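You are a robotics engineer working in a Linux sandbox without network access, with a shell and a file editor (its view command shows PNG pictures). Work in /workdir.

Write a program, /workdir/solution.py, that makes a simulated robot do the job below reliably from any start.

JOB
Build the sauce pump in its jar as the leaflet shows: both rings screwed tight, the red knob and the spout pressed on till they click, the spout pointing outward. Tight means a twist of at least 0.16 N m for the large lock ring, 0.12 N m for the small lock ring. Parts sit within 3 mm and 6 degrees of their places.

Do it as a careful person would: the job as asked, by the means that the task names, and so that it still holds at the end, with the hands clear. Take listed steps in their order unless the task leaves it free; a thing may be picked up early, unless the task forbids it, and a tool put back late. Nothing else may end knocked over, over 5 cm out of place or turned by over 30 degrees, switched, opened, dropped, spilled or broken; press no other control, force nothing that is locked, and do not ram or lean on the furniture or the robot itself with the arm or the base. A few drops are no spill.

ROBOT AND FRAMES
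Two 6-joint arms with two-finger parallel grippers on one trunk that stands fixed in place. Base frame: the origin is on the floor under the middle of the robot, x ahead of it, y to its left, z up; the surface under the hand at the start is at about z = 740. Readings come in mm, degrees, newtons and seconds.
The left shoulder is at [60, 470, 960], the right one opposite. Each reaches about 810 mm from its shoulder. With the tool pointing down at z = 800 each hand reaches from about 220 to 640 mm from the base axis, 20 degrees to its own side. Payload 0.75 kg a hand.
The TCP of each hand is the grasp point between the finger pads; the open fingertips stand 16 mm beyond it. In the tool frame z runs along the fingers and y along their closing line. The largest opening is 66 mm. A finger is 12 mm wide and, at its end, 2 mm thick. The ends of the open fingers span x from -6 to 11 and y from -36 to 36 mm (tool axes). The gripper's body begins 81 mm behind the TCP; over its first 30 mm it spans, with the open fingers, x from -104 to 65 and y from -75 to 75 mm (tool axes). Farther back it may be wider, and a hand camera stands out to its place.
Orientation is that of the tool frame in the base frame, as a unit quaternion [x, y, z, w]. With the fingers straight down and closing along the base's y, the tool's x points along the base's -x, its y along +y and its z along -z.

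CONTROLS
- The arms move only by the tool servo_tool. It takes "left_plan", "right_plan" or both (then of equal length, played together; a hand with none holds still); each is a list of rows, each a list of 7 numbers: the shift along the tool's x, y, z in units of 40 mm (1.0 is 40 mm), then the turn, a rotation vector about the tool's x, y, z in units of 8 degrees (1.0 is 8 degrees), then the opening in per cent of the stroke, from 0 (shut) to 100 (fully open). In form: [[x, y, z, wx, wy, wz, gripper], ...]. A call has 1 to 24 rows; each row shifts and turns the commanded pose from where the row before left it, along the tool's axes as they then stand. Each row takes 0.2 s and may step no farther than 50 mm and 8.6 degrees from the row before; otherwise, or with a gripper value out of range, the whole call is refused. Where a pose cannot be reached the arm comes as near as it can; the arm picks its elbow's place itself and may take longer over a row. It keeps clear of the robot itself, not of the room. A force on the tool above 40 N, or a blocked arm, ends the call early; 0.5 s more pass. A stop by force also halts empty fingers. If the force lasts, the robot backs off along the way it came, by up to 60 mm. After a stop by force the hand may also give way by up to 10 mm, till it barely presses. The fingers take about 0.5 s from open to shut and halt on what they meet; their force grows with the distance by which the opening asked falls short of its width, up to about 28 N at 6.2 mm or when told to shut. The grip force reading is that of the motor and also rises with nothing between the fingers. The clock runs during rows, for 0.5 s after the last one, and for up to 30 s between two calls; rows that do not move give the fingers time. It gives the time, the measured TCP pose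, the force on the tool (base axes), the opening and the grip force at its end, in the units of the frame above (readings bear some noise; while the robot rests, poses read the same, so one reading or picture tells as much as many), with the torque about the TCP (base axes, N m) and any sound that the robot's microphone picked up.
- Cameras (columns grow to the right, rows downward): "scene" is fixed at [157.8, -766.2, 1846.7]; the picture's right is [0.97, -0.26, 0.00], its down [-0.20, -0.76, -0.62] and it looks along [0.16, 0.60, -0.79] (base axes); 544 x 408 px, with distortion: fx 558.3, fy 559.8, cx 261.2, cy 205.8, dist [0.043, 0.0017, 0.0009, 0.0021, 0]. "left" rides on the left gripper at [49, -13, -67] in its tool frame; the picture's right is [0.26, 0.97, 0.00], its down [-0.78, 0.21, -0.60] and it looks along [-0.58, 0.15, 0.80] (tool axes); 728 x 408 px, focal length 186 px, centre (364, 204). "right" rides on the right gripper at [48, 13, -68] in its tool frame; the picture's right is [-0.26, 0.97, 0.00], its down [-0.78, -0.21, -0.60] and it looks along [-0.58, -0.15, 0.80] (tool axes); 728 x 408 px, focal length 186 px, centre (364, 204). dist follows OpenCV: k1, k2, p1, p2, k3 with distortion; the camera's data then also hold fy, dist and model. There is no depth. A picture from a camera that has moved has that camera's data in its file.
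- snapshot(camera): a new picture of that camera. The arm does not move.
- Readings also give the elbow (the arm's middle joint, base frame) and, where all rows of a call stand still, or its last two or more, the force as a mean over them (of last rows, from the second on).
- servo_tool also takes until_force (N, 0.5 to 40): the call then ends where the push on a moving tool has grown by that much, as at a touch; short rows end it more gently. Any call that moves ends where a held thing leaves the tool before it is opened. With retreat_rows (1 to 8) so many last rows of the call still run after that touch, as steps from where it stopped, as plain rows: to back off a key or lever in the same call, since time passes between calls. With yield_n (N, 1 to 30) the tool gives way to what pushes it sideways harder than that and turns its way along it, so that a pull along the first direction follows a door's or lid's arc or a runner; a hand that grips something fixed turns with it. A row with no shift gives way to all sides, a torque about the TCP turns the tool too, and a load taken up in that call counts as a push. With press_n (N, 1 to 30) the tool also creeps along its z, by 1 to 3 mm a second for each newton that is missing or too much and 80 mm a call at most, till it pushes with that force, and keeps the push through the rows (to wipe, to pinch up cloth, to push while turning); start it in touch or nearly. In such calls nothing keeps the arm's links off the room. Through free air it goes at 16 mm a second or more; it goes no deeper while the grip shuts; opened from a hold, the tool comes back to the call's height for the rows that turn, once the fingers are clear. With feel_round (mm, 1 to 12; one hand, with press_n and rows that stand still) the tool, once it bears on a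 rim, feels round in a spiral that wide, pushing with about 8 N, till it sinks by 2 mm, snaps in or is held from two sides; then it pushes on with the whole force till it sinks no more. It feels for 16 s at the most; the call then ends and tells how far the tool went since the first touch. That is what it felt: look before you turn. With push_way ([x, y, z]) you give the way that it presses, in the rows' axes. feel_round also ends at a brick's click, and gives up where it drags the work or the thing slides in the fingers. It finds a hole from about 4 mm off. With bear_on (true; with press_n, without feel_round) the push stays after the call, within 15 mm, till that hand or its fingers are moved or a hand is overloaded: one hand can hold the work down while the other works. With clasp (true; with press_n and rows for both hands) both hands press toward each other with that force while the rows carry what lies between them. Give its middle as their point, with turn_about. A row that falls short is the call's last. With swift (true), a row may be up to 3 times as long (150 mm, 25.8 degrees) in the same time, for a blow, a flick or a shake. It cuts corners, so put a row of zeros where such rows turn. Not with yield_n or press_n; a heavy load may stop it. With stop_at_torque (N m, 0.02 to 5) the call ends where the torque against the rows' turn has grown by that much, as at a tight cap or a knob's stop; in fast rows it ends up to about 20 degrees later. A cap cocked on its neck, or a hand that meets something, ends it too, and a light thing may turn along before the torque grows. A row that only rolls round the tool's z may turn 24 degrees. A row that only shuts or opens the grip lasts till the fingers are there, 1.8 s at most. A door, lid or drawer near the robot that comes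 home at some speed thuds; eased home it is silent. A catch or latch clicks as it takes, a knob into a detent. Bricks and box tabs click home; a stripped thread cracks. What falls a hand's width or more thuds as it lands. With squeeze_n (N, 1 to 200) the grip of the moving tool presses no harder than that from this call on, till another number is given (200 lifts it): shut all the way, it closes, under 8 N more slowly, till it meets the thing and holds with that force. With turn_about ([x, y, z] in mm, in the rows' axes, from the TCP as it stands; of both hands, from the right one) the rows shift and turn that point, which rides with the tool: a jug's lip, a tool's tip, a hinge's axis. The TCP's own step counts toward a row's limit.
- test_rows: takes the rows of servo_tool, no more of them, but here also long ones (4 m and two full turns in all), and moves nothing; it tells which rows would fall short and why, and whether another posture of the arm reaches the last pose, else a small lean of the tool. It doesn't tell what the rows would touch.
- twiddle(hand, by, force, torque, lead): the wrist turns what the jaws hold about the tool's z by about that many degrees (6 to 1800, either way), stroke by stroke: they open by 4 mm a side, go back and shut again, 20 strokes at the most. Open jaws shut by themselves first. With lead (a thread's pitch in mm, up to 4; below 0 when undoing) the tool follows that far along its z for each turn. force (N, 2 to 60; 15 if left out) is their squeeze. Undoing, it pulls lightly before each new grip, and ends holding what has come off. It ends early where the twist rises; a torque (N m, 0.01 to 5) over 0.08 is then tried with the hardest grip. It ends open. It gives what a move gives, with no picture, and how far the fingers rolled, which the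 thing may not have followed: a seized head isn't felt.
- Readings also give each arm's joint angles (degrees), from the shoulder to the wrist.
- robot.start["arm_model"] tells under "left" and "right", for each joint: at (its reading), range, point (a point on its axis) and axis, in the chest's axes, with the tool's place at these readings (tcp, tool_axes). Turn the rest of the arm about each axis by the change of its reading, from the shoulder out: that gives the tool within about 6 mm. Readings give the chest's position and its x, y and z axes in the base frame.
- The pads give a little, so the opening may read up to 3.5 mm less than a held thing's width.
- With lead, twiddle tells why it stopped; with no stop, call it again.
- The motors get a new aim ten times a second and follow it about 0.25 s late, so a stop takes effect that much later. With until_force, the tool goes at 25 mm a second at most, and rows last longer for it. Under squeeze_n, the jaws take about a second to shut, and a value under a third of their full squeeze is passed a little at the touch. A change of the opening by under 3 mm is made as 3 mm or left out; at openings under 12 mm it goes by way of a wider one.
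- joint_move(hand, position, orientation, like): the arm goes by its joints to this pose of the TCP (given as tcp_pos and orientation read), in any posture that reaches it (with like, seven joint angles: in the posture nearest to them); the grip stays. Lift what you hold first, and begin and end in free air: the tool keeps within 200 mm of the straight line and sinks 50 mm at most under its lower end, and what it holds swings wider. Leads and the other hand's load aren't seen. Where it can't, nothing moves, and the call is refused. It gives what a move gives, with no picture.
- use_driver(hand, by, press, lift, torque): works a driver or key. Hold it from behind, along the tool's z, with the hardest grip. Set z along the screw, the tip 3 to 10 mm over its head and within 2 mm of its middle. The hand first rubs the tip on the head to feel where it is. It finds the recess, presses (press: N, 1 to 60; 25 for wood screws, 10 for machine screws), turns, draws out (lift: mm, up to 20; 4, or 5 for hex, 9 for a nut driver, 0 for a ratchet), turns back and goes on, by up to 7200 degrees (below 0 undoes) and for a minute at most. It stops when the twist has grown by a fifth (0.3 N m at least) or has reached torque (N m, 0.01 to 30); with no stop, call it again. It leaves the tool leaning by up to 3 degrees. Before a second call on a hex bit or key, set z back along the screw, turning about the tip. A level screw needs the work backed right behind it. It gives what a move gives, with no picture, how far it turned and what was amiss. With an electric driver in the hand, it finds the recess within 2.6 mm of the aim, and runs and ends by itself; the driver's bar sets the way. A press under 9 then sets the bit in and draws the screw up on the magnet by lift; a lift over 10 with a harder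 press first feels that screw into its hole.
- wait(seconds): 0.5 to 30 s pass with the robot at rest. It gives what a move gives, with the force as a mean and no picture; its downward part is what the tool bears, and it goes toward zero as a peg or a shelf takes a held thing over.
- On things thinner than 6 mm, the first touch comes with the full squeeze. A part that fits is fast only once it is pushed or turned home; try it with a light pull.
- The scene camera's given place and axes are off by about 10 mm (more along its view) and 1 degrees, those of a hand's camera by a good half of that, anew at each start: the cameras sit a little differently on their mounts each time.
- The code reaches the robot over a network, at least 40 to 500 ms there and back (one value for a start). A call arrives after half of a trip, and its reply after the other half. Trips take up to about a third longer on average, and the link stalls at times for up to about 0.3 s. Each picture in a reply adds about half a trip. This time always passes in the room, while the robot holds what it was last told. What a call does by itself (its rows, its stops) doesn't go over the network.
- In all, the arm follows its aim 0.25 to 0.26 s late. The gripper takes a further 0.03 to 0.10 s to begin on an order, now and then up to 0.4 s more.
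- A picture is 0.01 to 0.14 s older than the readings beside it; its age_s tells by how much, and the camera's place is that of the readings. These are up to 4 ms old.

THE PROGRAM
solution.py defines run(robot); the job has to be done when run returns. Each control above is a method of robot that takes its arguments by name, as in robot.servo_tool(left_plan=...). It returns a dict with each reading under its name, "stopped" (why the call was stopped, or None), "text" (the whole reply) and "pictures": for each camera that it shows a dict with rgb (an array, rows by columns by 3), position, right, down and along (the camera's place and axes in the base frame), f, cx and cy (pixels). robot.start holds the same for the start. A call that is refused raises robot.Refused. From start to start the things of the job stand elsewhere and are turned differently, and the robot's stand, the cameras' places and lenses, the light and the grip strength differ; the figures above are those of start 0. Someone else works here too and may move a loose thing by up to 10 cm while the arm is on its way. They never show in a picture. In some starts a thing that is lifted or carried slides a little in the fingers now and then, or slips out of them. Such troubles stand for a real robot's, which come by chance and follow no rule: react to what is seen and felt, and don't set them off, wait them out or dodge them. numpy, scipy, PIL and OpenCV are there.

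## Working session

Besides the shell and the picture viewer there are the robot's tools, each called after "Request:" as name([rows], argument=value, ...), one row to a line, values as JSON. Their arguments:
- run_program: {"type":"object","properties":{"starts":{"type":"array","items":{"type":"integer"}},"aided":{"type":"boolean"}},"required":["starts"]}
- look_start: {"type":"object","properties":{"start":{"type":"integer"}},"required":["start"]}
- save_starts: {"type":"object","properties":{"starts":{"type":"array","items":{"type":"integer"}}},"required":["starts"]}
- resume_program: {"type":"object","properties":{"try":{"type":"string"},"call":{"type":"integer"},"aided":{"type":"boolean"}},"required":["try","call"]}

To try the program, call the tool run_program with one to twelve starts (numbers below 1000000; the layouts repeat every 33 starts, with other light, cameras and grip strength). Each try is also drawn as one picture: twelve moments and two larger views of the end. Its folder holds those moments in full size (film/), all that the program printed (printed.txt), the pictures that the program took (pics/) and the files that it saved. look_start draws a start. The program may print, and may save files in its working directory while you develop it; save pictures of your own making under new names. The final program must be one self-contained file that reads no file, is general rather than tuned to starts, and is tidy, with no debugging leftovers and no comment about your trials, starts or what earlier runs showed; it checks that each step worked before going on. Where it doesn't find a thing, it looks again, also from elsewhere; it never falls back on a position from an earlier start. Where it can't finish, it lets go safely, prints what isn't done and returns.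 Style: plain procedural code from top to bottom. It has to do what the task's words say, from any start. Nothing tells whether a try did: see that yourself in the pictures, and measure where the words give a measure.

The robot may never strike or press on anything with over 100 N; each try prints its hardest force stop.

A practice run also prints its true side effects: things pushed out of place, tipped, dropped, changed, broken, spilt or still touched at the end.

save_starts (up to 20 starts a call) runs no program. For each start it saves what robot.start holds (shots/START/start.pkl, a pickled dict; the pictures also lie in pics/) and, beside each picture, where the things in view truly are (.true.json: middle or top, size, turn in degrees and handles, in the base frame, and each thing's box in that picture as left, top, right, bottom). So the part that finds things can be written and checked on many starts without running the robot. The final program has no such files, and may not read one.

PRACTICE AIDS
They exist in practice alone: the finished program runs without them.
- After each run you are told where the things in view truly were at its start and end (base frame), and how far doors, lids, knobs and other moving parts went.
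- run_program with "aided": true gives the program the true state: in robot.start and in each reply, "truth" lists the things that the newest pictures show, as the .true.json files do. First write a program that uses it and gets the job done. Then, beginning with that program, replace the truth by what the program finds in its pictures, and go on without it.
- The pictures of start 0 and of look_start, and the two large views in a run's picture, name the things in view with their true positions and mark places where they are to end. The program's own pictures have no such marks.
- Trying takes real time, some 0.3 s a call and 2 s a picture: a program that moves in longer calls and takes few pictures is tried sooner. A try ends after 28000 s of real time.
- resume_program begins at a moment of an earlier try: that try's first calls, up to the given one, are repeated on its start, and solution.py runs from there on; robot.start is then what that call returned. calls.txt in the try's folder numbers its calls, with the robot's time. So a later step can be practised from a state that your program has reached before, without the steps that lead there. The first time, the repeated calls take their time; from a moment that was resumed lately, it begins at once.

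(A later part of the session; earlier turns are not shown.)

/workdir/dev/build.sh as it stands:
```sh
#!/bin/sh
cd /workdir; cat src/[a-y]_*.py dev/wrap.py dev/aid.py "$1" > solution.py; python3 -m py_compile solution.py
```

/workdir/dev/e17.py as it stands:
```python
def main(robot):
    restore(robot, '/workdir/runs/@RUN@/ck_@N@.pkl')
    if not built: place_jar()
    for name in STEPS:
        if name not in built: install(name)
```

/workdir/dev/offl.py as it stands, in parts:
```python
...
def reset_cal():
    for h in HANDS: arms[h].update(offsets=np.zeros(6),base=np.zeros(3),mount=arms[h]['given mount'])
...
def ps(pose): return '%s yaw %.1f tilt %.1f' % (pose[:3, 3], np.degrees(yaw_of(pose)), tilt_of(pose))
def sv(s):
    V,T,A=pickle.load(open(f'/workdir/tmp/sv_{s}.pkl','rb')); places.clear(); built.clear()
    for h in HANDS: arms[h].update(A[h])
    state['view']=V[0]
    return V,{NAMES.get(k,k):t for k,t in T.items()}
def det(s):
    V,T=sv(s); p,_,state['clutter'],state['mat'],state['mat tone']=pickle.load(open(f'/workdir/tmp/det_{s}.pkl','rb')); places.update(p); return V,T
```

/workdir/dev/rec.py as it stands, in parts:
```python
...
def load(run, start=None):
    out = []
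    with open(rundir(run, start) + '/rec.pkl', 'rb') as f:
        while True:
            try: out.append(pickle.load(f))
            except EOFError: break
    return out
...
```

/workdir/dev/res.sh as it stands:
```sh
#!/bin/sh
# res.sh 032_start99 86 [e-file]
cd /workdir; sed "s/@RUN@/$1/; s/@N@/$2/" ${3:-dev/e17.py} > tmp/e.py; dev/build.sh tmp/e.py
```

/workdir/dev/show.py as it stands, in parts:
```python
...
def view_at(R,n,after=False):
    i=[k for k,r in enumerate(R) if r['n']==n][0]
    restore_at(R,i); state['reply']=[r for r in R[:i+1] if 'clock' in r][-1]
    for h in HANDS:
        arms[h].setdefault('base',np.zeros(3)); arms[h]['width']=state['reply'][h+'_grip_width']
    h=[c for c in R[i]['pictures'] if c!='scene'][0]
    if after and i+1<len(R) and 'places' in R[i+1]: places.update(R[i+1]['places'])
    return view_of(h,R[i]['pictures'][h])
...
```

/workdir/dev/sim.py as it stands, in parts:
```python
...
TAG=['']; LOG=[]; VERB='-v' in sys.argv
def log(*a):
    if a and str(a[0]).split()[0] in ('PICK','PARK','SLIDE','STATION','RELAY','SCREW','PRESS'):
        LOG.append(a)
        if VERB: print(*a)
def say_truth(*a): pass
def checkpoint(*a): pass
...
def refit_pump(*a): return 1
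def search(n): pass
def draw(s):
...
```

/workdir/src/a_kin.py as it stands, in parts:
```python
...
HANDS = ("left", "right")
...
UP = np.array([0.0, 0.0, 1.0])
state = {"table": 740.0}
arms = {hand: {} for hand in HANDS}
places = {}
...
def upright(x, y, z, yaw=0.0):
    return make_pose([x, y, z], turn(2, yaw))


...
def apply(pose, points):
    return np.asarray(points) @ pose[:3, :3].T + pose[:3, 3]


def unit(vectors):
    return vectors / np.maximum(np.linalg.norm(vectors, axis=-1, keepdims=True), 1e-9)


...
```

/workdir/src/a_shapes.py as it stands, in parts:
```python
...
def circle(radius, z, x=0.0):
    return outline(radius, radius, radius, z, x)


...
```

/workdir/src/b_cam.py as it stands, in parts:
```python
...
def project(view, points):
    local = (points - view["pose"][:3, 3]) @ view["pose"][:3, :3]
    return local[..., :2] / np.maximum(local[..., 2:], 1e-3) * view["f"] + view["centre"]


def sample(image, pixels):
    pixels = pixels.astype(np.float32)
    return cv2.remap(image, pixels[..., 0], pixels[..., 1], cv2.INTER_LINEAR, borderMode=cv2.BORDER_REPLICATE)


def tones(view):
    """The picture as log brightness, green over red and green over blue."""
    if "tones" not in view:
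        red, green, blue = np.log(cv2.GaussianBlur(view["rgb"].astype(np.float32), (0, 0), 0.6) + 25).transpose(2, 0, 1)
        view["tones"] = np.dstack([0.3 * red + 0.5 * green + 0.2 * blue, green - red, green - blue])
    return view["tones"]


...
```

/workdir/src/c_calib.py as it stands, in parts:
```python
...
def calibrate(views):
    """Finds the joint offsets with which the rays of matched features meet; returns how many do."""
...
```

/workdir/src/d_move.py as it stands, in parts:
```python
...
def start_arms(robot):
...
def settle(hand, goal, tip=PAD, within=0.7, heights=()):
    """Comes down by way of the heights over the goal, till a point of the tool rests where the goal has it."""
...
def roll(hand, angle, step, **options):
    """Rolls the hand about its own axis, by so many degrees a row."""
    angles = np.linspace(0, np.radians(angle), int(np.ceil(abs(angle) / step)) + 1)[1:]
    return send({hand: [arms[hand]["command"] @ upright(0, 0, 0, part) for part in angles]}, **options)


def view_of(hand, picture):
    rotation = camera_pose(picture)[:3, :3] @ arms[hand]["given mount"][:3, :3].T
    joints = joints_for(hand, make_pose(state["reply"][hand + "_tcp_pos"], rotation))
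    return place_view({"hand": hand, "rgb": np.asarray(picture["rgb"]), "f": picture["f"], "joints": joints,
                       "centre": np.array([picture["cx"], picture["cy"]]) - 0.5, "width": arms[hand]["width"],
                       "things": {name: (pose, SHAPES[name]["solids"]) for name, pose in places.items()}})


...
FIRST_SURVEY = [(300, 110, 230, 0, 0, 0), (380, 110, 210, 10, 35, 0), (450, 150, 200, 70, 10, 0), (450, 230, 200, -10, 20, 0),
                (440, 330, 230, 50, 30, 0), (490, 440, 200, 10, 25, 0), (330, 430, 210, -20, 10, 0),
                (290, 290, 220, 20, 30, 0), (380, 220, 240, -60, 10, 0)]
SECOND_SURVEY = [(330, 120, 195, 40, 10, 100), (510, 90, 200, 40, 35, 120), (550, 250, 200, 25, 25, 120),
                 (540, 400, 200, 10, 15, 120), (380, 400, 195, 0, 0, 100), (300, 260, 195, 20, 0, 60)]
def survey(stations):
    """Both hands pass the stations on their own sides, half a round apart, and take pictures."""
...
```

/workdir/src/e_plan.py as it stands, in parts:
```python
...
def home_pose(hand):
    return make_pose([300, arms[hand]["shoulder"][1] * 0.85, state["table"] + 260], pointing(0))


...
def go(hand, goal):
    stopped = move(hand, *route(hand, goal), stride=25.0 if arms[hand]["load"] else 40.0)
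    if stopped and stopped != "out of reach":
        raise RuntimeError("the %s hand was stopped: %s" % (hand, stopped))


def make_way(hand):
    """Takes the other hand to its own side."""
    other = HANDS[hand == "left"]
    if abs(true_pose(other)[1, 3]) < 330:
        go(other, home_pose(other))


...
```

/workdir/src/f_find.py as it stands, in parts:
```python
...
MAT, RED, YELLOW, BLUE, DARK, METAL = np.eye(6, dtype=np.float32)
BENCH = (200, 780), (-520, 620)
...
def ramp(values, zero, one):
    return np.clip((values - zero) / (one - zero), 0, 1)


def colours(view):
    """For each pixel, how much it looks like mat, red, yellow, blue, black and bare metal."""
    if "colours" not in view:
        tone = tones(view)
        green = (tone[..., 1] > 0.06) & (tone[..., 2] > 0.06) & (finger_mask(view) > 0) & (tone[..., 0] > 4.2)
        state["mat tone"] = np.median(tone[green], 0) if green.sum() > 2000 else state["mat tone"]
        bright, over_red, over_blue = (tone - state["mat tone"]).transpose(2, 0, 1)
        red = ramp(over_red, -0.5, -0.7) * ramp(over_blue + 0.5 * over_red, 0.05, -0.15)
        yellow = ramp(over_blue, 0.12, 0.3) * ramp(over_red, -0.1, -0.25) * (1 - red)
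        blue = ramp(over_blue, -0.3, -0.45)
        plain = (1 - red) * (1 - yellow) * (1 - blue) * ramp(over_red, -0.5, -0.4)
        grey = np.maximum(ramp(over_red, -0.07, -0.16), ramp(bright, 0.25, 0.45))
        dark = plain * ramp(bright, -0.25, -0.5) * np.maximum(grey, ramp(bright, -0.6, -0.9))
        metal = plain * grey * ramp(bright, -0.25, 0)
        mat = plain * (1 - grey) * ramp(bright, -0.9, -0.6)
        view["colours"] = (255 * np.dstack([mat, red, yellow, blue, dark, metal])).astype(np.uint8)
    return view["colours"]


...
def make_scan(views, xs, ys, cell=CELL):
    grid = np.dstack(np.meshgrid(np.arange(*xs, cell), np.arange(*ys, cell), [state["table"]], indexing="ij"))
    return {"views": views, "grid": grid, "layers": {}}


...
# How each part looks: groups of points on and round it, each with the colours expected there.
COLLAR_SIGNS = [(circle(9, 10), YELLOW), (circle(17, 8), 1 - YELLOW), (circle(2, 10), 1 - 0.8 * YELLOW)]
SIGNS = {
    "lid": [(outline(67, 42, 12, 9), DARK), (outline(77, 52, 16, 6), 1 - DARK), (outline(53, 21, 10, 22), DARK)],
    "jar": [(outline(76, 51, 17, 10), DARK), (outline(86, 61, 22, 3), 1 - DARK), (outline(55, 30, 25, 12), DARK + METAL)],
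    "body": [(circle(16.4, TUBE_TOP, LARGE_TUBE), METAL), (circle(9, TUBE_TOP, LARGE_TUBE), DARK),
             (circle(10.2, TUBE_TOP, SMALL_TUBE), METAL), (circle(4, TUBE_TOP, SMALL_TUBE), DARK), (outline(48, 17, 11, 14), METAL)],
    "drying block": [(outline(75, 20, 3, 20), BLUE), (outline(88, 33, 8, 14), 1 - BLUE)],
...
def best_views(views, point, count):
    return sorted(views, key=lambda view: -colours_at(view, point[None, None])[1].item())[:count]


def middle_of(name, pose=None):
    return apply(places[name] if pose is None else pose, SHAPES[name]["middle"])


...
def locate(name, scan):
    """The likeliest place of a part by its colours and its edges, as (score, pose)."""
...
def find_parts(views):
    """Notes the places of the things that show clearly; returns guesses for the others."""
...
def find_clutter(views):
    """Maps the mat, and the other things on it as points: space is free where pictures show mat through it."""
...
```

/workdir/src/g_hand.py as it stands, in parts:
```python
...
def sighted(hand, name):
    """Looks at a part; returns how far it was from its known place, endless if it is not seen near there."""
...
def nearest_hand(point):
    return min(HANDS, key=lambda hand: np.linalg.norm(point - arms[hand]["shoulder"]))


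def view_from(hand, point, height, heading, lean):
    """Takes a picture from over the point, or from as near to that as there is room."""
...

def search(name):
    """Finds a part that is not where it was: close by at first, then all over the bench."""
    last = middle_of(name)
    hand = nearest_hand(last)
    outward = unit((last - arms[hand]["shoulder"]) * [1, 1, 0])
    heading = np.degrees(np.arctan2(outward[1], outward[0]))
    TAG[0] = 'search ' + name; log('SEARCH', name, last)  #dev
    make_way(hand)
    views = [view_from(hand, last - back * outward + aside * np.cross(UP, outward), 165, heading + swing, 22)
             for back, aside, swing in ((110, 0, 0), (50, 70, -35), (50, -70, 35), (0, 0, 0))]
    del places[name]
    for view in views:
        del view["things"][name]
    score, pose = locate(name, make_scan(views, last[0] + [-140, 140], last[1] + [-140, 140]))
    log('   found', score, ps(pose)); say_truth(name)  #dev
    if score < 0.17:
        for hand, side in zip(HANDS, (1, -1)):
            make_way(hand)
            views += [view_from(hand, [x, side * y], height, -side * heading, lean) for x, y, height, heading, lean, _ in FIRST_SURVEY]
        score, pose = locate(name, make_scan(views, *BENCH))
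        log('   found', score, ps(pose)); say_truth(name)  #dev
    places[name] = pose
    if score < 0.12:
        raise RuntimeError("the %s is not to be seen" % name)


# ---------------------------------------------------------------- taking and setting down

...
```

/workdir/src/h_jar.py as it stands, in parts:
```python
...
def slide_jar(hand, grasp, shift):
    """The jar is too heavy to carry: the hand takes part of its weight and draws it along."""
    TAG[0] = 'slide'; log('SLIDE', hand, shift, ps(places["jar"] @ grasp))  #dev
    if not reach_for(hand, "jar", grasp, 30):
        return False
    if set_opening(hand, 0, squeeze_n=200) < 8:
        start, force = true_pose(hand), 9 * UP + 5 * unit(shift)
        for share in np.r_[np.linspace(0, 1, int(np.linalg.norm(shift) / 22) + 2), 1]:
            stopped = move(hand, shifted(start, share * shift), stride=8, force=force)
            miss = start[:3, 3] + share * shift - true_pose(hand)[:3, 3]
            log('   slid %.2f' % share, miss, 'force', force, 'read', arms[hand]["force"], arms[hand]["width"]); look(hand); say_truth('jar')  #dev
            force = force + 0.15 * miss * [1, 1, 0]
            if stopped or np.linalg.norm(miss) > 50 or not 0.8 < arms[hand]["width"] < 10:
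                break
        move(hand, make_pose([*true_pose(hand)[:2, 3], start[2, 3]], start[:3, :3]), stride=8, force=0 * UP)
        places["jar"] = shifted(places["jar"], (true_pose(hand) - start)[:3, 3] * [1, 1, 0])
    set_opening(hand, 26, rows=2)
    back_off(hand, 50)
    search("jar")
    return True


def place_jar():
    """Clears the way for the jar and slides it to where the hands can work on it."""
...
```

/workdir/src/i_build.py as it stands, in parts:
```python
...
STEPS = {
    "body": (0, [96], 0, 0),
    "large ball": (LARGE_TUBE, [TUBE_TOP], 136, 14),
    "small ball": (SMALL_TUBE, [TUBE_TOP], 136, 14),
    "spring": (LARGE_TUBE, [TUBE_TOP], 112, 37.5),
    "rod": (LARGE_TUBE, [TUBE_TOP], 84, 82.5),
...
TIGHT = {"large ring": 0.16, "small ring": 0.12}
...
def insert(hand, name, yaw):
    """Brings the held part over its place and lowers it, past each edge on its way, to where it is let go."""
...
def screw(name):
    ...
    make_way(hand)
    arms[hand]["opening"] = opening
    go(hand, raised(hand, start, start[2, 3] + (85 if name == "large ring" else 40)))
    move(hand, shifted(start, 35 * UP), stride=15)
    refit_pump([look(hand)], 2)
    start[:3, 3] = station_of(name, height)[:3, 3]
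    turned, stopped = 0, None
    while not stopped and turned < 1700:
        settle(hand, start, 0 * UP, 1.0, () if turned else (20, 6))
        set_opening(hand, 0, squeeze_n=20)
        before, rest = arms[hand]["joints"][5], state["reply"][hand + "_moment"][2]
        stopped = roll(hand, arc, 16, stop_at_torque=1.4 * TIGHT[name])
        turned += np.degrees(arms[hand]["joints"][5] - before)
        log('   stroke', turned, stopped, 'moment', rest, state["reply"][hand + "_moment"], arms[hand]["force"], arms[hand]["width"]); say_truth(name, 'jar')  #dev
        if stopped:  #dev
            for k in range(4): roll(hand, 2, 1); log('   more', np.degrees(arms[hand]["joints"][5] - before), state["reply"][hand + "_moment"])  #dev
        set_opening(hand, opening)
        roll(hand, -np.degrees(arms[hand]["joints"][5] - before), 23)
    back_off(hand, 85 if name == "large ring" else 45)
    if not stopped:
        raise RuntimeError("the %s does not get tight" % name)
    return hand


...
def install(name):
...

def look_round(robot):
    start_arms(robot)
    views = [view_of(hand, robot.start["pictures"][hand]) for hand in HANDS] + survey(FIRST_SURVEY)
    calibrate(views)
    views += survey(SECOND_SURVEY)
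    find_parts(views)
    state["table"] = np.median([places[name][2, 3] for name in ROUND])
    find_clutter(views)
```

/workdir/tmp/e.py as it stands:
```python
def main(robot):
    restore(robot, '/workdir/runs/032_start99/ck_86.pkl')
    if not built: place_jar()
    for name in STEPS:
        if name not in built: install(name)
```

View /workdir/tmp/o.png

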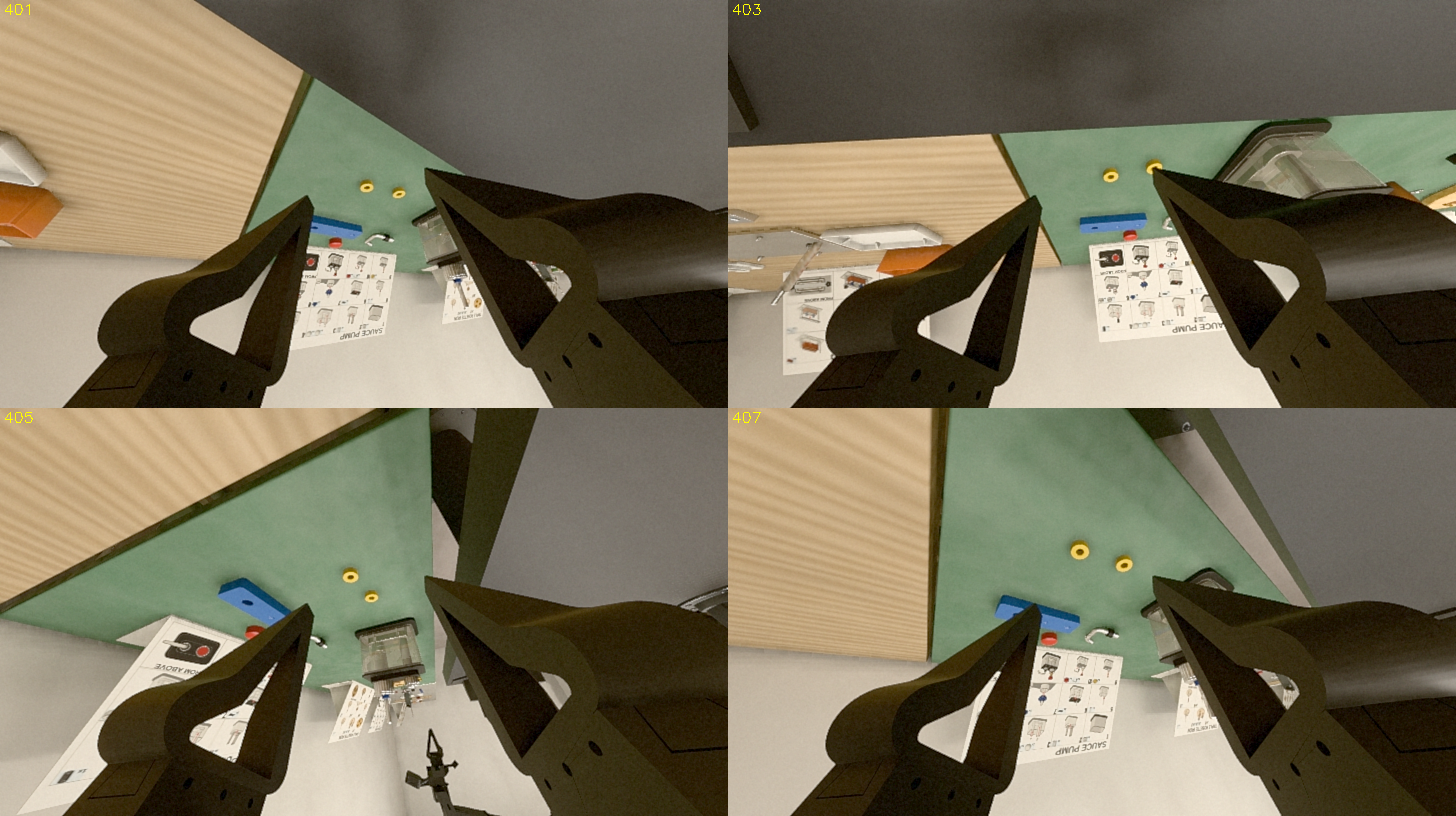

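```bash
cd /workdir; cat > dev/t37.py <<'E'
from show import *
R=load(33,99); P=upright(330.1,-192.9,741.3)
for n in (401,405,407,521,523):
    v=view_at(R,n); colours(v); pts=apply(P,circle(9,10)); t=sample(tones(v),project(v,pts[None]))[0]
    print(n,state['mat tone'],np.median(t,0)-state['mat tone'],'rgb',np.median(sample(v['rgb'],project(v,pts[None]))[0],0),[round(float((sample(colours(v),project(v,apply(P,p)[None]))[0]/255@c).mean()),2) for p,c in SIGNS['first collar']])
for s in range(99,132):
    V,T=det(s); out=[]
    for nm,rad,z in (('first collar',9,10),('knob',10,20),('bush',13,10)):
        P=places[nm]; v=best_views(V,P[:3,3],1)[0]; colours(v); t=sample(tones(v),project(v,apply(P,circle(rad,z))[None]))[0]; out.append(np.median(t,0)-state['mat tone'])
    print(s,state['mat tone'],*out)
E
python3 dev/t37.py
```

```text
401 [4.83 0.18 0.27] [ 0.44 -0.34  0.38] rgb [231. 193.  89.] [1.0, 0.64, 0.2]
405 [4.84 0.18 0.27] [ 0.49 -0.35  0.39] rgb [245. 201.  91.] [1.0, 0.77, 0.2]
407 [4.82 0.18 0.27] [ 0.45 -0.37  0.53] rgb [236. 191.  72.] [1.0, 0.83, 0.2]
521 [4.67 0.2  0.29] [ 0.33 -0.43  1.09] rgb [205. 158.  21.] [1.0, 0.83, 0.2]
523 [4.73 0.21 0.3 ] [ 0.31 -0.44  1.16] rgb [218. 168.  19.] [1.0, 0.8, 0.2]
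99 [4.72 0.18 0.27] [ 0.45 -0.38  0.58] [-0.11 -1.21  0.01] [ 0.05  0.23 -0.66]
100 [4.74 0.22 0.19] [ 0.54 -0.39  0.64] [-0.4  -1.19 -0.03] [-0.09  0.11 -0.59]
101 [4.98 0.22 0.19] [ 0.33 -0.38  0.54] [-0.14 -1.12 -0.05] [ 0.01 -0.04 -0.48]
102 [5.05 0.24 0.14] [ 0.41 -0.34  0.35] [-0.06 -0.99 -0.1 ] [-0.13  0.07 -0.52]
103 [5.06 0.19 0.23] [ 0.36 -0.34  0.29] [-0.06 -0.94 -0.13] [-0.21  0.06 -0.55]
104 [4.9  0.2  0.21] [ 0.37 -0.38  0.85] [-0.01 -0.99 -0.12] [-0.1   0.08 -0.57]
105 [4.84 0.25 0.15] [ 0.38 -0.41  0.68] [-0.26 -1.13 -0.1 ] [-0.26  0.09 -0.56]
106 [5.01 0.14 0.24] [ 0.34 -0.26  0.24] [-0.08 -0.96 -0.1 ] [ 0.04  0.06 -0.53]
107 [5.13 0.23 0.21] [ 0.25 -0.37  0.56] [-0.29 -1.09 -0.06] [-0.19  0.02 -0.54]
108 [4.96 0.19 0.19] [ 0.36 -0.37  0.46] [-0.14 -1.24 -0.03] [-0.05  0.07 -0.55]
109 [4.83 0.17 0.25] [ 0.33 -0.36  0.52] [ 0.07 -1.02 -0.1 ] [-0.29  0.21 -0.64]
110 [4.89 0.2  0.19] [ 0.35 -0.36  0.41] [ 0.06 -1.01 -0.1 ] [-0.05  0.08 -0.55]
111 [5.25 0.19 0.21] [ 0.08 -0.33  0.22] [-0.18 -0.96 -0.1 ] [-0.08  0.05 -0.54]
112 [4.92 0.28 0.15] [ 0.44 -0.4   0.45] [ 0.01 -1.03 -0.1 ] [-0.04  0.   -0.5 ]
113 [4.77 0.21 0.22] [ 0.49 -0.39  0.5 ] [-0.2  -1.01 -0.04] [-0.03  0.12 -0.57]
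114 [4.86 0.22 0.22] [ 0.44 -0.4   0.84] [-0.18 -1.19 -0.07] [-0.36  0.35 -0.67]
115 [4.99 0.21 0.22] [ 0.29 -0.37  0.38] [-0.05 -1.03 -0.13] [-0.13  0.07 -0.6 ]
116 [4.7  0.16 0.29] [ 0.48 -0.38  0.6 ] [-0.1  -1.12 -0.05] [ 0.09  0.06 -0.6 ]
117 [5.12 0.23 0.17] [ 0.23 -0.34  0.17] [-0.12 -0.89 -0.13] [-0.23  0.1  -0.56]
118 [5.06 0.19 0.18] [ 0.24 -0.36  0.35] [-0.09 -1.01 -0.1 ] [-0.07  0.   -0.49]
119 [5.   0.23 0.17] [ 0.46 -0.34  0.32] [-0.15 -1.16 -0.06] [-0.08  0.01 -0.52]
120 [5.02 0.19 0.24] [ 0.42 -0.26  0.49] [-0.2  -1.19 -0.06] [-0.43  0.3  -0.69]
121 [5.02 0.2  0.2 ] [ 0.36 -0.34  0.28] [-0.15 -1.04 -0.1 ] [ 0.14 -0.03 -0.48]
122 [4.81 0.21 0.17] [ 0.48 -0.38  0.65] [ 0.05 -1.06 -0.09] [-0.06  0.1  -0.56]
123 [4.96 0.23 0.16] [ 0.26 -0.38  0.58] [-0.06 -1.01 -0.11] [-0.14  0.06 -0.51]
124 [5.02 0.25 0.19] [ 0.35 -0.37  0.44] [ 0.04 -0.94 -0.12] [ 0.14  0.02 -0.52]
125 [4.8  0.18 0.25] [ 0.55 -0.36  0.45] [-0.   -1.12 -0.06] [-0.07  0.08 -0.58]
126 [4.93 0.21 0.13] [ 0.45 -0.37  0.58] [-0.02 -1.1  -0.11] [-0.02  0.13 -0.57]
127 [4.98 0.17 0.23] [ 0.36 -0.37  0.47] [-0.13 -1.01 -0.09] [-0.16  0.04 -0.54]
128 [4.92 0.22 0.2 ] [ 0.43 -0.38  0.35] [-0.07 -1.13 -0.1 ] [-0.21  0.1  -0.59]
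129 [4.88 0.19 0.26] [ 0.31 -0.39  0.72] [-0.03 -1.04 -0.1 ] [-0.14  0.06 -0.57]
130 [4.83 0.21 0.19] [ 0.5  -0.36  0.41] [ 0.04 -1.03 -0.1 ] [-0.17  0.15 -0.6 ]
131 [4.87 0.15 0.31] [ 0.38 -0.35  0.4 ] [-0.07 -1.05 -0.07] [-0.11  0.04 -0.56]
```

```bash
cd /workdir; cat > dev/t37.py <<'E'
from show import *
R=load(33,99); P=upright(330.1,-192.9,741.3)
for n in (401,405,407,521,523):
    v=view_at(R,n); colours(v); pts=apply(P,circle(2,10)); t=sample(tones(v),project(v,pts[None]))[0]
    print(n,np.median(t,0)-state['mat tone'])
for s in range(99,132,3):
    V,T=det(s); out=[]
    P=places['first collar']
    for v in best_views(V,P[:3,3],3): colours(v); t=sample(tones(v),project(v,apply(P,circle(2,10))[None]))[0]; out.append(np.median(t,0)-state['mat tone'])
    print(s,*out)
E
python3 dev/t37.py; grep -n -e SEARCH -e found -e sighted runs/033_start99/log.txt | tail -16 | cut -c1-150
```

```text
401 [-0.41 -0.48  0.82]
405 [-0.63 -0.51  0.77]
407 [-0.63 -0.49  0.8 ]
521 [-0.42 -0.42  0.87]
523 [-0.5  -0.43  0.85]
99 [-0.81 -0.28  0.36] [-0.68 -0.32  0.38] [-0.67 -0.31  0.42]
102 [-0.73 -0.4   0.79] [-0.74 -0.36  0.71] [-0.57 -0.43  0.95]
105 [-0.66 -0.31  0.41] [-0.77 -0.34  0.49] [-0.8  -0.41  0.56]
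108 [-0.74 -0.32  0.47] [-0.76 -0.36  0.51] [-0.61 -0.4   0.88]
111 [-0.94 -0.38  0.67] [-0.88 -0.3   0.32] [-1.02 -0.41  0.76]
114 [-0.92 -0.12  0.33] [-0.84 -0.23  0.44] [-0.45 -0.39  0.85]
117 [-0.54 -0.27  0.1 ] [-0.65 -0.31  0.31] [-0.67 -0.37  0.6 ]
120 [-0.78 -0.24  0.38] [-0.99 -0.31  0.51] [-0.74 -0.41  0.74]
123 [-0.7  -0.37  0.74] [-0.71 -0.42  0.84] [-0.75 -0.45  0.93]
126 [-0.63 -0.13  0.06] [-0.86 -0.12  0.13] [-0.7  -0.2   0.16]
129 [-0.95 -0.16  0.25] [-0.83 -0.2   0.3 ] [-0.86 -0.43  0.55]
294: 744.1 #449    sighted first collar share 0.61 colour 0.29
296: 744.1 #449 SEARCH first collar [ 330.25 -192.71  746.6 ]
297: 760.1 #457    found 0.2795434151979559 [ 330.24 -193.2   741.28] yaw -0.0 tilt 0.0
301: 766.3 #459    sighted first collar share 0.64 colour 0.30
304: 768.2 #461    sighted first collar share 0.60 colour 0.30
306: 768.2 #461 SEARCH first collar [ 329.83 -192.58  746.51]
307: 784.3 #469    found 0.07962645571802028 [ 188.07 -270.99  740.96] yaw -0.0 tilt 0.0
309: 855.3 #507    found 0.27284096820042997 [ 330.29 -193.36  741.46] yaw -0.0 tilt 0.0
313: 860.5 #509    sighted first collar share 0.64 colour 0.31
316: 862.5 #511    sighted first collar share 0.61 colour 0.29
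318: 862.5 #511 SEARCH first collar [ 330.04 -192.52  746.6 ]
319: 878.6 #519    found 0.2984597531822304 [ 330.21 -193.34  741.32] yaw -0.0 tilt 0.0
323: 884.7 #521    sighted first collar share 0.63 colour 0.30
326: 886.6 #523    sighted first collar share 0.61 colour 0.29
328: 886.6 #523 SEARCH first collar [ 330.02 -192.76  746.44]
329: 902.8 #531    found 0.2850279451000001 [ 330.22 -193.29  741.37] yaw 0.0 tilt 0.0
```

```bash
cd /workdir; python3 - <<'E'
p='src/f_find.py'; s=open(p).read()
s=s.replace("yellow = ramp(over_blue, 0.12, 0.3) *","yellow = ramp(over_blue, 0.07, 0.24) *")
s=s.replace("np.dstack([mat, red, yellow, blue, dark, metal])","np.dstack([mat, red, yellow * ramp(bright, -0.45, -0.1), blue, dark, metal])")
s=s.replace("(circle(2, 10), 1 - 0.8 * YELLOW)","(circle(2, 10), 1 - 0.6 * YELLOW)")
open(p,'w').write(s)
E
dev/res.sh 033_start99 396
```

```text
(no output)
```

Request:
resume_program(try="033_start99", call=396, aided=true)

```text
start 99: the program ran to its end; ended at 763 s after 52 calls; force stops 1, the hardest at 40 N; side effects: none; picture: runs/034_start99/film.png
truly, at the start (base frame, mm): pump jar middle [326.0, 63.0, 796.0], turned -179.0 degrees; pump body middle [553.0, 246.0, 806.0], turned -177.0 degrees; large valve ball middle [491.0, -47.0, 749.0], turned -145.0 degrees; small valve ball middle [345.0, -59.0, 747.0], turned 137.0 degrees; pump spring middle [559.0, 462.0, 762.0], turned -37.0 degrees; piston rod middle [482.0, 350.0, 798.0], turned 99.0 degrees; pump lid middle [322.0, 214.0, 751.0], turned -93.0 degrees; guide bush middle [326.0, 357.0, 751.0], turned -18.0 degrees; portion collar middle [317.0, -120.0, 745.0], turned -129.0 degrees; portion collar middle [259.0, -238.0, 745.0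], turned 151.0 degrees; large lock ring middle [582.0, -180.0, 754.0], turned -37.0 degrees; small lock ring middle [380.0, -142.0, 747.0], turned -59.0 degrees; plunger knob middle [594.0, -111.0, 751.0], turned 93.0 degrees; pump spout middle [529.0, -1.0, 751.0], turned 6.0 degrees; drying block middle [505.0, -170.0, 750.0], turned -90.0 degrees; wooden grip middle [430.0, 460.0, 780.0], turned 90.0 degrees
truly, at the end (base frame, mm): pump jar middle [315.0, 117.0, 796.0], turned -138.0 degrees; pump body middle [314.0, 117.0, 822.0], turned -138.0 degrees; pump spring middle [578.0, 488.0, 762.0], turned -31.0 degrees; pump lid middle [314.0, 117.0, 857.0], turned -138.0 degrees; guide bush middle [338.0, 132.0, 896.0], turned 14.0 degrees; portion collar middle [317.0, -120.0, 745.0], turned -129.0 degrees; portion collar middle [330.0, -190.0, 745.0], turned 156.0 degrees; large lock ring middle [335.0, 136.0, 899.0], turned -47.0 degrees; small lock ring middle [364.0, -138.0, 747.0], turned -59.0 degrees; plunger knob middle [594.0, -111.0, 751.0], turned 93.0 degrees; pump spout middle [529.0, -1.0, 751.0], turned 6.0 degrees; drying block middle [505.0, -170.0, 750.0], turned -90.0 degrees; wooden grip middle [430.0, 460.0, 780.0], turned 90.0 degrees; end knob middle [340.0, 480.0, 750.0], turned 90.0 degrees; heat guard middle [360.0, 570.0, 747.0], turned 90.0 degrees; three-armed stem middle [512.0, 560.0, 812.0], turned -90.0 degrees
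Traceback (most recent call last):
  File "solution.py", line 1707, in run
    try: main(_Proxy(robot))
         ~~~~^^^^^^^^^^^^^^^
  File "solution.py", line 1752, in main
    if name not in built: install(name)
                          ~~~~~~~^^^^^^
  File "solution.py", line 1652, in install
    hand, yaw = take(name)
                ~~~~^^^^^^
  File "solution.py", line 1648, in take
    raise RuntimeError("the %s cannot be picked up" % name)
RuntimeError: the first collar cannot be picked up
```

```bash
cd /workdir; head -3 runs/033_start99/calls.txt; sed -n '44,50p;84,90p;394,398p' runs/033_start99/calls.txt; echo; sed -n '44,50p;84,90p;394,398p' runs/034_start99/calls.txt; cat runs/034_start99/printed.txt | head; head -20 runs/034_start99/log.txt | cut -c1-250
```

```text
1 3.2 s servo_tool
2 3.6 s snapshot
3 4.1 s snapshot
44 64.5 s servo_tool
45 64.9 s snapshot
46 65.5 s snapshot
47 71.0 s servo_tool
48 75.4 s servo_tool
49 75.8 s snapshot
50 77.4 s servo_tool
84 129.9 s snapshot
85 131.6 s servo_tool
86 132.0 s snapshot
87 136.2 s servo_tool
88 139.7 s servo_tool
89 140.1 s snapshot
90 141.7 s servo_tool
394 637.5 s snapshot
395 639.2 s servo_tool
396 639.5 s snapshot
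397 644.9 s servo_tool
398 648.0 s servo_tool

44 64.5 s servo_tool
45 64.9 s snapshot
46 65.5 s snapshot
47 71.0 s servo_tool
48 75.4 s servo_tool
49 75.8 s snapshot
50 77.4 s servo_tool
84 129.9 s snapshot
85 131.6 s servo_tool
86 132.0 s snapshot
87 136.2 s servo_tool
88 139.7 s servo_tool
89 140.1 s snapshot
90 141.7 s servo_tool
394 646.8 s snapshot
395 648.5 s servo_tool
396 648.9 s snapshot
397 651.5 s servo_tool
398 653.2 s servo_tool
Traceback (most recent call last):
  File "solution.py", line 1707, in run
    try: main(_Proxy(robot))
         ~~~~^^^^^^^^^^^^^^^
  File "solution.py", line 1752, in main
    if name not in built: install(name)
                          ~~~~~~~^^^^^^
  File "solution.py", line 1652, in install
    hand, yaw = take(name)
                ~~~~^^^^^^
```

```bash
cd /workdir
python3 - <<'E'
p='src/g_hand.py'; s=open(p).read()
old=s[s.index('def search(name):'):s.index('# ---------------------------------------------------------------- taking and setting down')]
new='''def search(name, last):
    """Finds a thing that is not where it was thought to be: close to that point at first, then all over the bench."""
    hand = nearest_hand(last)
    outward = unit((last - arms[hand]["shoulder"]) * [1, 1, 0])
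    heading = np.degrees(np.arctan2(outward[1], outward[0]))
    TAG[0] = 'search ' + name; log('SEARCH', name, last)  #dev
    make_way(hand)
    views = [view_from(hand, last - back * outward + aside * np.cross(UP, outward), 165, heading + swing, 15)
             for back, aside, swing in ((110, 0, 0), (50, 70, -35), (50, -70, 35), (0, 0, 0))]
    score, pose = locate(name, make_scan(views, last[0] + [-140, 140], last[1] + [-140, 140]))
    log('   found', score, ps(pose)); say_truth(name)  #dev
    if score < 0.17:
        for hand, side in zip(HANDS, (1, -1)):
            make_way(hand)
            views += [view_from(hand, [x, side * y], height, -side * heading, lean) for x, y, height, heading, lean, _ in FIRST_SURVEY]
        score, pose = locate(name, make_scan(views, *BENCH))
        log('   found', score, ps(pose)); say_truth(name)  #dev
    if score < 0.1:
        raise RuntimeError("the %s is not to be seen" % name)
    places[name] = pose


'''
s=s.replace(old,new).replace("            search(name)\n","            search(name, middle_of(name))\n")
open(p,'w').write(s)
p='src/h_jar.py'; s=open(p).read()
s=s.replace('''    search("jar")
''','''    if sighted(hand, "jar") > 14:
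        search("jar", middle_of("jar"))
''')
open(p,'w').write(s)
p='src/i_build.py'; s=open(p).read()
s=s[:s.index('def look_round')]+'''def look_round(robot):
    """Calibrates the hand cameras and finds the parts, the mat and what else stands on it."""
    start_arms(robot)
    views = [view_of(hand, robot.start["pictures"][hand]) for hand in HANDS] + survey(FIRST_SURVEY)
    if calibrate(views) < 150:
        views += survey(FIRST_SURVEY[::-1])
        calibrate(views)
    views += survey(SECOND_SURVEY)
    guesses = find_parts(views)
    state["table"] = np.median([pose[2, 3] for name, pose in places.items() if name != "spout"])
    find_clutter(views)
    for name in [name for name in guesses if name != "drying block"]:
        search(name, middle_of(name, guesses[name]))
        find_clutter(views)
    for name in places: log('FOUND', name, ps(places[name])); say_truth(name)  #dev
    checkpoint('survey')  #dev
'''
s=s.replace('''        if stopped:  #dev
            for k in range(4): roll(hand, 2, 1); log('   more', np.degrees(arms[hand]["joints"][5] - before), state["reply"][hand + "_moment"])  #dev
''','''        for _ in range(6 if stopped else 0):
            roll(hand, 1.5, 1)
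            log('   more', np.degrees(arms[hand]["joints"][5] - before), state["reply"][hand + "_moment"])  #dev
            if state["reply"][hand + "_moment"][2] > TIGHT[name] + 0.14:
                break
''')
s=s.replace('settle(hand, start, 0 * UP, 1.0, () if turned else (20, 6))','settle(hand, start, 0 * UP, 1.3, () if turned else (20, 6))')
open(p,'w').write(s)
p='src/a_kin.py'; s=open(p).read()
open(p,'w').write(s)
E
grep -n "n,round(t)" -r dev/prep.py >/dev/null; cat > dev/e18.py <<'E'
def main(robot):
    look_round(robot)
    place_jar(); checkpoint('jar')
    for name in STEPS: install(name)
    for hand in HANDS: go(hand, home_pose(hand))
    print('done')
E
python3 - <<'E'
import pickle,numpy as np
import sys; sys.path.insert(0,'/workdir/dev')
from offl import *
for s in (99,106,111,117):
    V,T=sv(s); reset_cal(); [v.pop('clear',None) for v in V]; t=time.time(); print(s,calibrate(V[:20]),len(state['calibration'][1]),time.time()-t)
E
sed -i 's/^def search(n): pass/def search(*a): pass/' dev/sim.py; dev/par.sh dev/sim.py 100 102 103 104 106 107 | cut -c1-200
```

```text
99 3761 5034 14.434991121292114
106 2959 3936 14.34738039970398
111 2497 3427 14.018563985824585
117 2250 3128 14.09654688835144
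100 21s [354.  96.] parks ['small ring', 'small ball'] relays [] arcs [320, 250] hard [] 
102 26s [294.  48.] parks ['spout', 'first collar', 'small ball', 'second collar'] relays [] arcs [320, 150] hard [] 
103 34s [318. -48.] parks ['first collar', 'spout'] relays ['spout'] arcs [320, 150] hard [] 
104 33s [318. -24.] parks ['knob', 'second collar', 'spout'] relays ['spout'] arcs [320, 260] hard [] 
106 35s [342.   0.] parks ['second collar', 'small ball', 'spout'] relays ['spout'] arcs [320, 270] hard [] 
107 32s [270.  48.] parks ['bush', 'spout'] relays ['spout'] arcs [320, 140] hard [] 
```

```bash
cd /workdir; sed -i 's/if calibrate(views) < 150:/if calibrate(views) < 600:/' src/i_build.py; dev/build.sh dev/e18.py
```

```text
(no output)
```

Request:
run_program(starts=[99,100,103,104], aided=true)

```text
start 99: the program ran to its end; ended at 816 s after 464 calls; force stops 0; side effects: none; picture: runs/035_start99/film.png
truly, at the start (base frame, mm): pump jar middle [326.0, 63.0, 796.0], turned -179.0 degrees; pump body middle [553.0, 246.0, 806.0], turned -177.0 degrees; large valve ball middle [491.0, -47.0, 749.0], turned -145.0 degrees; small valve ball middle [345.0, -59.0, 747.0], turned 137.0 degrees; pump spring middle [559.0, 462.0, 762.0], turned -37.0 degrees; piston rod middle [482.0, 350.0, 798.0], turned 99.0 degrees; pump lid middle [322.0, 214.0, 751.0], turned -93.0 degrees; guide bush middle [326.0, 357.0, 751.0], turned -18.0 degrees; portion collar middle [317.0, -120.0, 745.0], turned -129.0 degrees; portion collar middle [259.0, -238.0, 745.0], turned 151.0 degrees; large lock ring middle [582.0, -180.0, 754.0], turned -37.0 degrees; small lock ring middle [380.0, -142.0, 747.0], turned -59.0 degrees; plunger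 knob middle [594.0, -111.0, 751.0], turned 93.0 degrees; pump spout middle [529.0, -1.0, 751.0], turned 6.0 degrees; drying block middle [505.0, -170.0, 750.0], turned -90.0 degrees; wooden grip middle [430.0, 460.0, 780.0], turned 90.0 degrees
truly, at the end (base frame, mm): pump jar middle [326.0, 63.0, 796.0], turned -179.0 degrees; pump body middle [327.0, 63.0, 822.0], turned 180.0 degrees; small valve ball middle [291.0, 62.0, 848.0], turned 73.0 degrees; piston rod middle [357.0, 63.0, 896.0], turned 70.0 degrees; pump lid middle [327.0, 63.0, 857.0], turned -180.0 degrees; guide bush middle [357.0, 63.0, 892.0], turned -63.0 degrees; portion collar middle [317.0, -120.0, 745.0], turned -129.0 degrees; portion collar middle [259.0, -238.0, 745.0], turned 151.0 degrees; large lock ring middle [357.0, 63.0, 882.0], turned -9.0 degrees; small lock ring middle [291.0, 63.0, 876.0], turned -85.0 degrees; plunger knob middle [594.0, -111.0, 751.0], turned 93.0 degrees; pump spout middle [529.0, -1.0, 751.0], turned 6.0 degrees; end knob middle [340.0, 480.0, 750.0], turned 90.0 degrees; wooden grip middle [430.0, 460.0, 780.0], turned 90.0 degrees; drying block middle [505.0, -170.0, 750.0], turned -90.0 degrees; heat guard middle [360.0, 570.0, 747.0], turned 90.0 degrees
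Traceback (most recent call last):
  File "solution.py", line 1715, in run
    try: main(_Proxy(robot))
         ~~~~^^^^^^^^^^^^^^^
  File "solution.py", line 1759, in main
    for name in STEPS: install(name)
                       ~~~~~~~^^^^^^
  File "solution.py", line 1652, in install
    hand, yaw = take(name)
                ~~~~^^^^^^
  File "solution.py", line 1648, in take
    raise RuntimeError("the %s cannot be picked up" % name)
RuntimeError: the first collar cannot be picked up

start 100: the program ran to its end; ended at 241 s after 168 calls; force stops 0; side effects: none; picture: runs/035_start100/film.png
truly, at the start (base frame, mm): pump jar middle [552.0, 120.0, 796.0], turned -8.0 degrees; pump body middle [491.0, 304.0, 806.0], turned 130.0 degrees; large valve ball middle [274.0, 25.0, 749.0], turned -22.0 degrees; small valve ball middle [344.0, 131.0, 747.0], turned 34.0 degrees; pump spring middle [534.0, 497.0, 762.0], turned -32.0 degrees; piston rod middle [467.0, 441.0, 798.0], turned 73.0 degrees; pump lid middle [341.0, 247.0, 751.0], turned -176.0 degrees; guide bush middle [590.0, 319.0, 751.0], turned 125.0 degrees; portion collar middle [569.0, 216.0, 745.0], turned -167.0 degrees; portion collar middle [467.0, -39.0, 745.0], turned -139.0 degrees; large lock ring middle [390.0, -156.0, 754.0], turned 15.0 degrees; small lock ring middle [354.0, 53.0, 747.0], turned -144.0 degrees; plunger knob middle [431.0, -225.0, 751.0], turned -82.0 degrees; pump spout middle [351.0, -60.0, 751.0], turned -103.0 degrees; drying block middle [555.0, -120.0, 750.0], turned -90.0 degrees
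truly, at the end (base frame, mm): pump jar middle [356.0, 99.0, 796.0], turned -7.0 degrees; pump body middle [491.0, 304.0, 806.0], turned 130.0 degrees; small valve ball middle [332.0, 362.0, 747.0], turned 34.0 degrees; pump spring middle [534.0, 497.0, 762.0], turned -32.0 degrees; piston rod middle [467.0, 441.0, 798.0], turned 73.0 degrees; pump lid middle [341.0, 247.0, 751.0], turned -176.0 degrees; guide bush middle [590.0, 319.0, 751.0], turned 125.0 degrees; portion collar middle [569.0, 216.0, 745.0], turned -167.0 degrees; portion collar middle [467.0, -39.0, 745.0], turned -139.0 degrees; large lock ring middle [390.0, -156.0, 754.0], turned 15.0 degrees; small lock ring middle [292.0, -163.0, 747.0], turned 110.0 degrees; plunger knob middle [431.0, -225.0, 751.0], turned -82.0 degrees; pump spout middle [351.0, -60.0, 751.0], turned -103.0 degrees; wooden grip middle [480.0, 510.0, 780.0], turned 90.0 degrees; end knob middle [390.0, 530.0, 750.0], turned 90.0 degrees; three-armed stem middle [562.0, 610.0, 812.0], turned -90.0 degrees
Traceback (most recent call last):
  File "solution.py", line 1715, in run
    try: main(_Proxy(robot))
         ~~~~^^^^^^^^^^^^^^^
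  File "solution.py", line 1759, in main
    for name in STEPS: install(name)
                       ~~~~~~~^^^^^^
  File "solution.py", line 1652, in install
    hand, yaw = take(name)
                ~~~~^^^^^^
  File "solution.py", line 1648, in take
    raise RuntimeError("the %s cannot be picked up" % name)
RuntimeError: the body cannot be picked up

start 103: the program ran to its end; ended at 710 s after 541 calls; force stops 0; side effects: none; picture: runs/035_start103/film.png
truly, at the start (base frame, mm): pump jar middle [448.0, -56.0, 796.0], turned -86.0 degrees; pump body middle [588.0, 223.0, 806.0], turned 172.0 degrees; large valve ball middle [492.0, -177.0, 749.0], turned 134.0 degrees; small valve ball middle [606.0, -313.0, 747.0], turned 139.0 degrees; pump spring middle [385.0, 299.0, 762.0], turned 57.0 degrees; piston rod middle [491.0, 253.0, 798.0], turned 119.0 degrees; pump lid middle [365.0, 140.0, 751.0], turned -91.0 degrees; guide bush middle [409.0, -182.0, 751.0], turned -166.0 degrees; portion collar middle [501.0, 74.0, 745.0], turned 53.0 degrees; portion collar middle [318.0, -62.0, 745.0], turned -90.0 degrees; large lock ring middle [639.0, -102.0, 754.0], turned 3.0 degrees; small lock ring middle [602.0, -159.0, 747.0], turned 90.0 degrees; plunger knob middle [337.0, -174.0, 751.0], turned 143.0 degrees; pump spout middle [579.0, 51.0, 751.0], turned 84.0 degrees; wooden grip middle [480.0, 360.0, 780.0], turned 90.0 degrees; end knob middle [390.0, 380.0, 750.0], turned 90.0 degrees
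truly, at the end (base frame, mm): pump jar middle [319.0, -45.0, 796.0], turned -87.0 degrees; pump body middle [319.0, -44.0, 822.0], turned 91.0 degrees; pump lid middle [319.0, -45.0, 857.0], turned 92.0 degrees; portion collar middle [501.0, 74.0, 745.0], turned 53.0 degrees; large lock ring middle [320.0, -74.0, 882.0], turned 105.0 degrees; small lock ring middle [318.0, -8.0, 876.0], turned 61.0 degrees; plunger knob middle [337.0, -174.0, 751.0], turned 143.0 degrees; pump spout middle [579.0, 51.0, 751.0], turned 84.0 degrees; sauce pump leaflet middle [791.0, -10.0, 873.0], turned -88.0 degrees; wooden grip middle [480.0, 360.0, 780.0], turned 90.0 degrees; end knob middle [390.0, 380.0, 750.0], turned 90.0 degrees; drying block middle [555.0, -270.0, 750.0], turned -90.0 degrees; three-armed stem middle [562.0, 460.0, 812.0], turned -90.0 degrees
Traceback (most recent call last):
  File "solution.py", line 1715, in run
    try: main(_Proxy(robot))
         ~~~~^^^^^^^^^^^^^^^
  File "solution.py", line 1759, in main
    for name in STEPS: install(name)
                       ~~~~~~~^^^^^^
  File "solution.py", line 1652, in install
    hand, yaw = take(name)
                ~~~~^^^^^^
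  File "solution.py", line 1648, in take
    raise RuntimeError("the %s cannot be picked up" % name)
RuntimeError: the second collar cannot be picked up

start 104: the program ran to its end; ended at 261 s after 140 calls; force stops 1, the hardest at 40 N; side effects: sp body is still touched; picture: runs/035_start104/film.png
truly, at the start (base frame, mm): pump jar middle [485.0, -20.0, 796.0], turned -90.0 degrees; pump body middle [605.0, 145.0, 806.0], turned -76.0 degrees; large valve ball middle [550.0, -38.0, 749.0], turned -169.0 degrees; small valve ball middle [284.0, -218.0, 747.0], turned -153.0 degrees; pump spring middle [629.0, -48.0, 762.0], turned 132.0 degrees; piston rod middle [507.0, 285.0, 798.0], turned 59.0 degrees; pump lid middle [357.0, 162.0, 751.0], turned -76.0 degrees; guide bush middle [512.0, 144.0, 751.0], turned -2.0 degrees; portion collar middle [506.0, -300.0, 745.0], turned -42.0 degrees; portion collar middle [343.0, -4.0, 745.0], turned -89.0 degrees; large lock ring middle [420.0, -219.0, 754.0], turned -95.0 degrees; small lock ring middle [403.0, -140.0, 747.0], turned -172.0 degrees; plunger knob middle [312.0, -73.0, 751.0], turned 172.0 degrees; pump spout middle [732.0, -301.0, 751.0], turned -138.0 degrees; drying block middle [606.0, -196.0, 750.0], turned -89.0 degrees; wooden grip middle [480.0, 410.0, 780.0], turned 90.0 degrees
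truly, at the end (base frame, mm): pump jar middle [317.0, -20.0, 796.0], turned -90.0 degrees; pump body middle [572.0, 164.0, 811.0], turned -78.0 degrees; large valve ball middle [550.0, -38.0, 749.0], turned -169.0 degrees; small valve ball middle [284.0, -218.0, 747.0], turned -153.0 degrees; pump spring middle [629.0, -48.0, 762.0], turned 132.0 degrees; piston rod middle [507.0, 285.0, 798.0], turned 59.0 degrees; pump lid middle [357.0, 162.0, 751.0], turned -76.0 degrees; guide bush middle [512.0, 144.0, 751.0], turned -2.0 degrees; portion collar middle [506.0, -300.0, 745.0], turned -42.0 degrees; portion collar middle [347.0, -222.0, 745.0], turned -180.0 degrees; large lock ring middle [420.0, -219.0, 754.0], turned -95.0 degrees; small lock ring middle [403.0, -140.0, 747.0], turned -172.0 degrees; plunger knob middle [347.0, -296.0, 751.0], turned 128.0 degrees; pump spout middle [732.0, -301.0, 751.0], turned -138.0 degrees; wooden grip middle [480.0, 410.0, 780.0], turned 90.0 degrees; sauce pump leaflet middle [793.0, 55.0, 873.0], turned -83.0 degrees
653, in install
    insert(hand, name, yaw)
    ~~~~~~^^^^^^^^^^^^^^^^^
  File "solution.py", line 1495, in insert
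    go(hand, viewpoint(hand, tool_for(hand, station_of(name, gates[0] + HOVER, yaw))))
    ~~^^^^^^^^^^^^^^^^^^^^^^^^^^^^^^^^^^^^^^^^^^^^^^^^^^^^^^^^^^^^^^^^^^^^^^^^^^^^^^^^
  File "solution.py", line 785, in go
    raise RuntimeError("the %s hand was stopped: %s" % (hand, stopped))
RuntimeError: the left hand was stopped: stopped in row 5 (left hand): the force on the tool passed its limit at 40 N (the readings are from after the stop); the commanded pose is now the measured one
```

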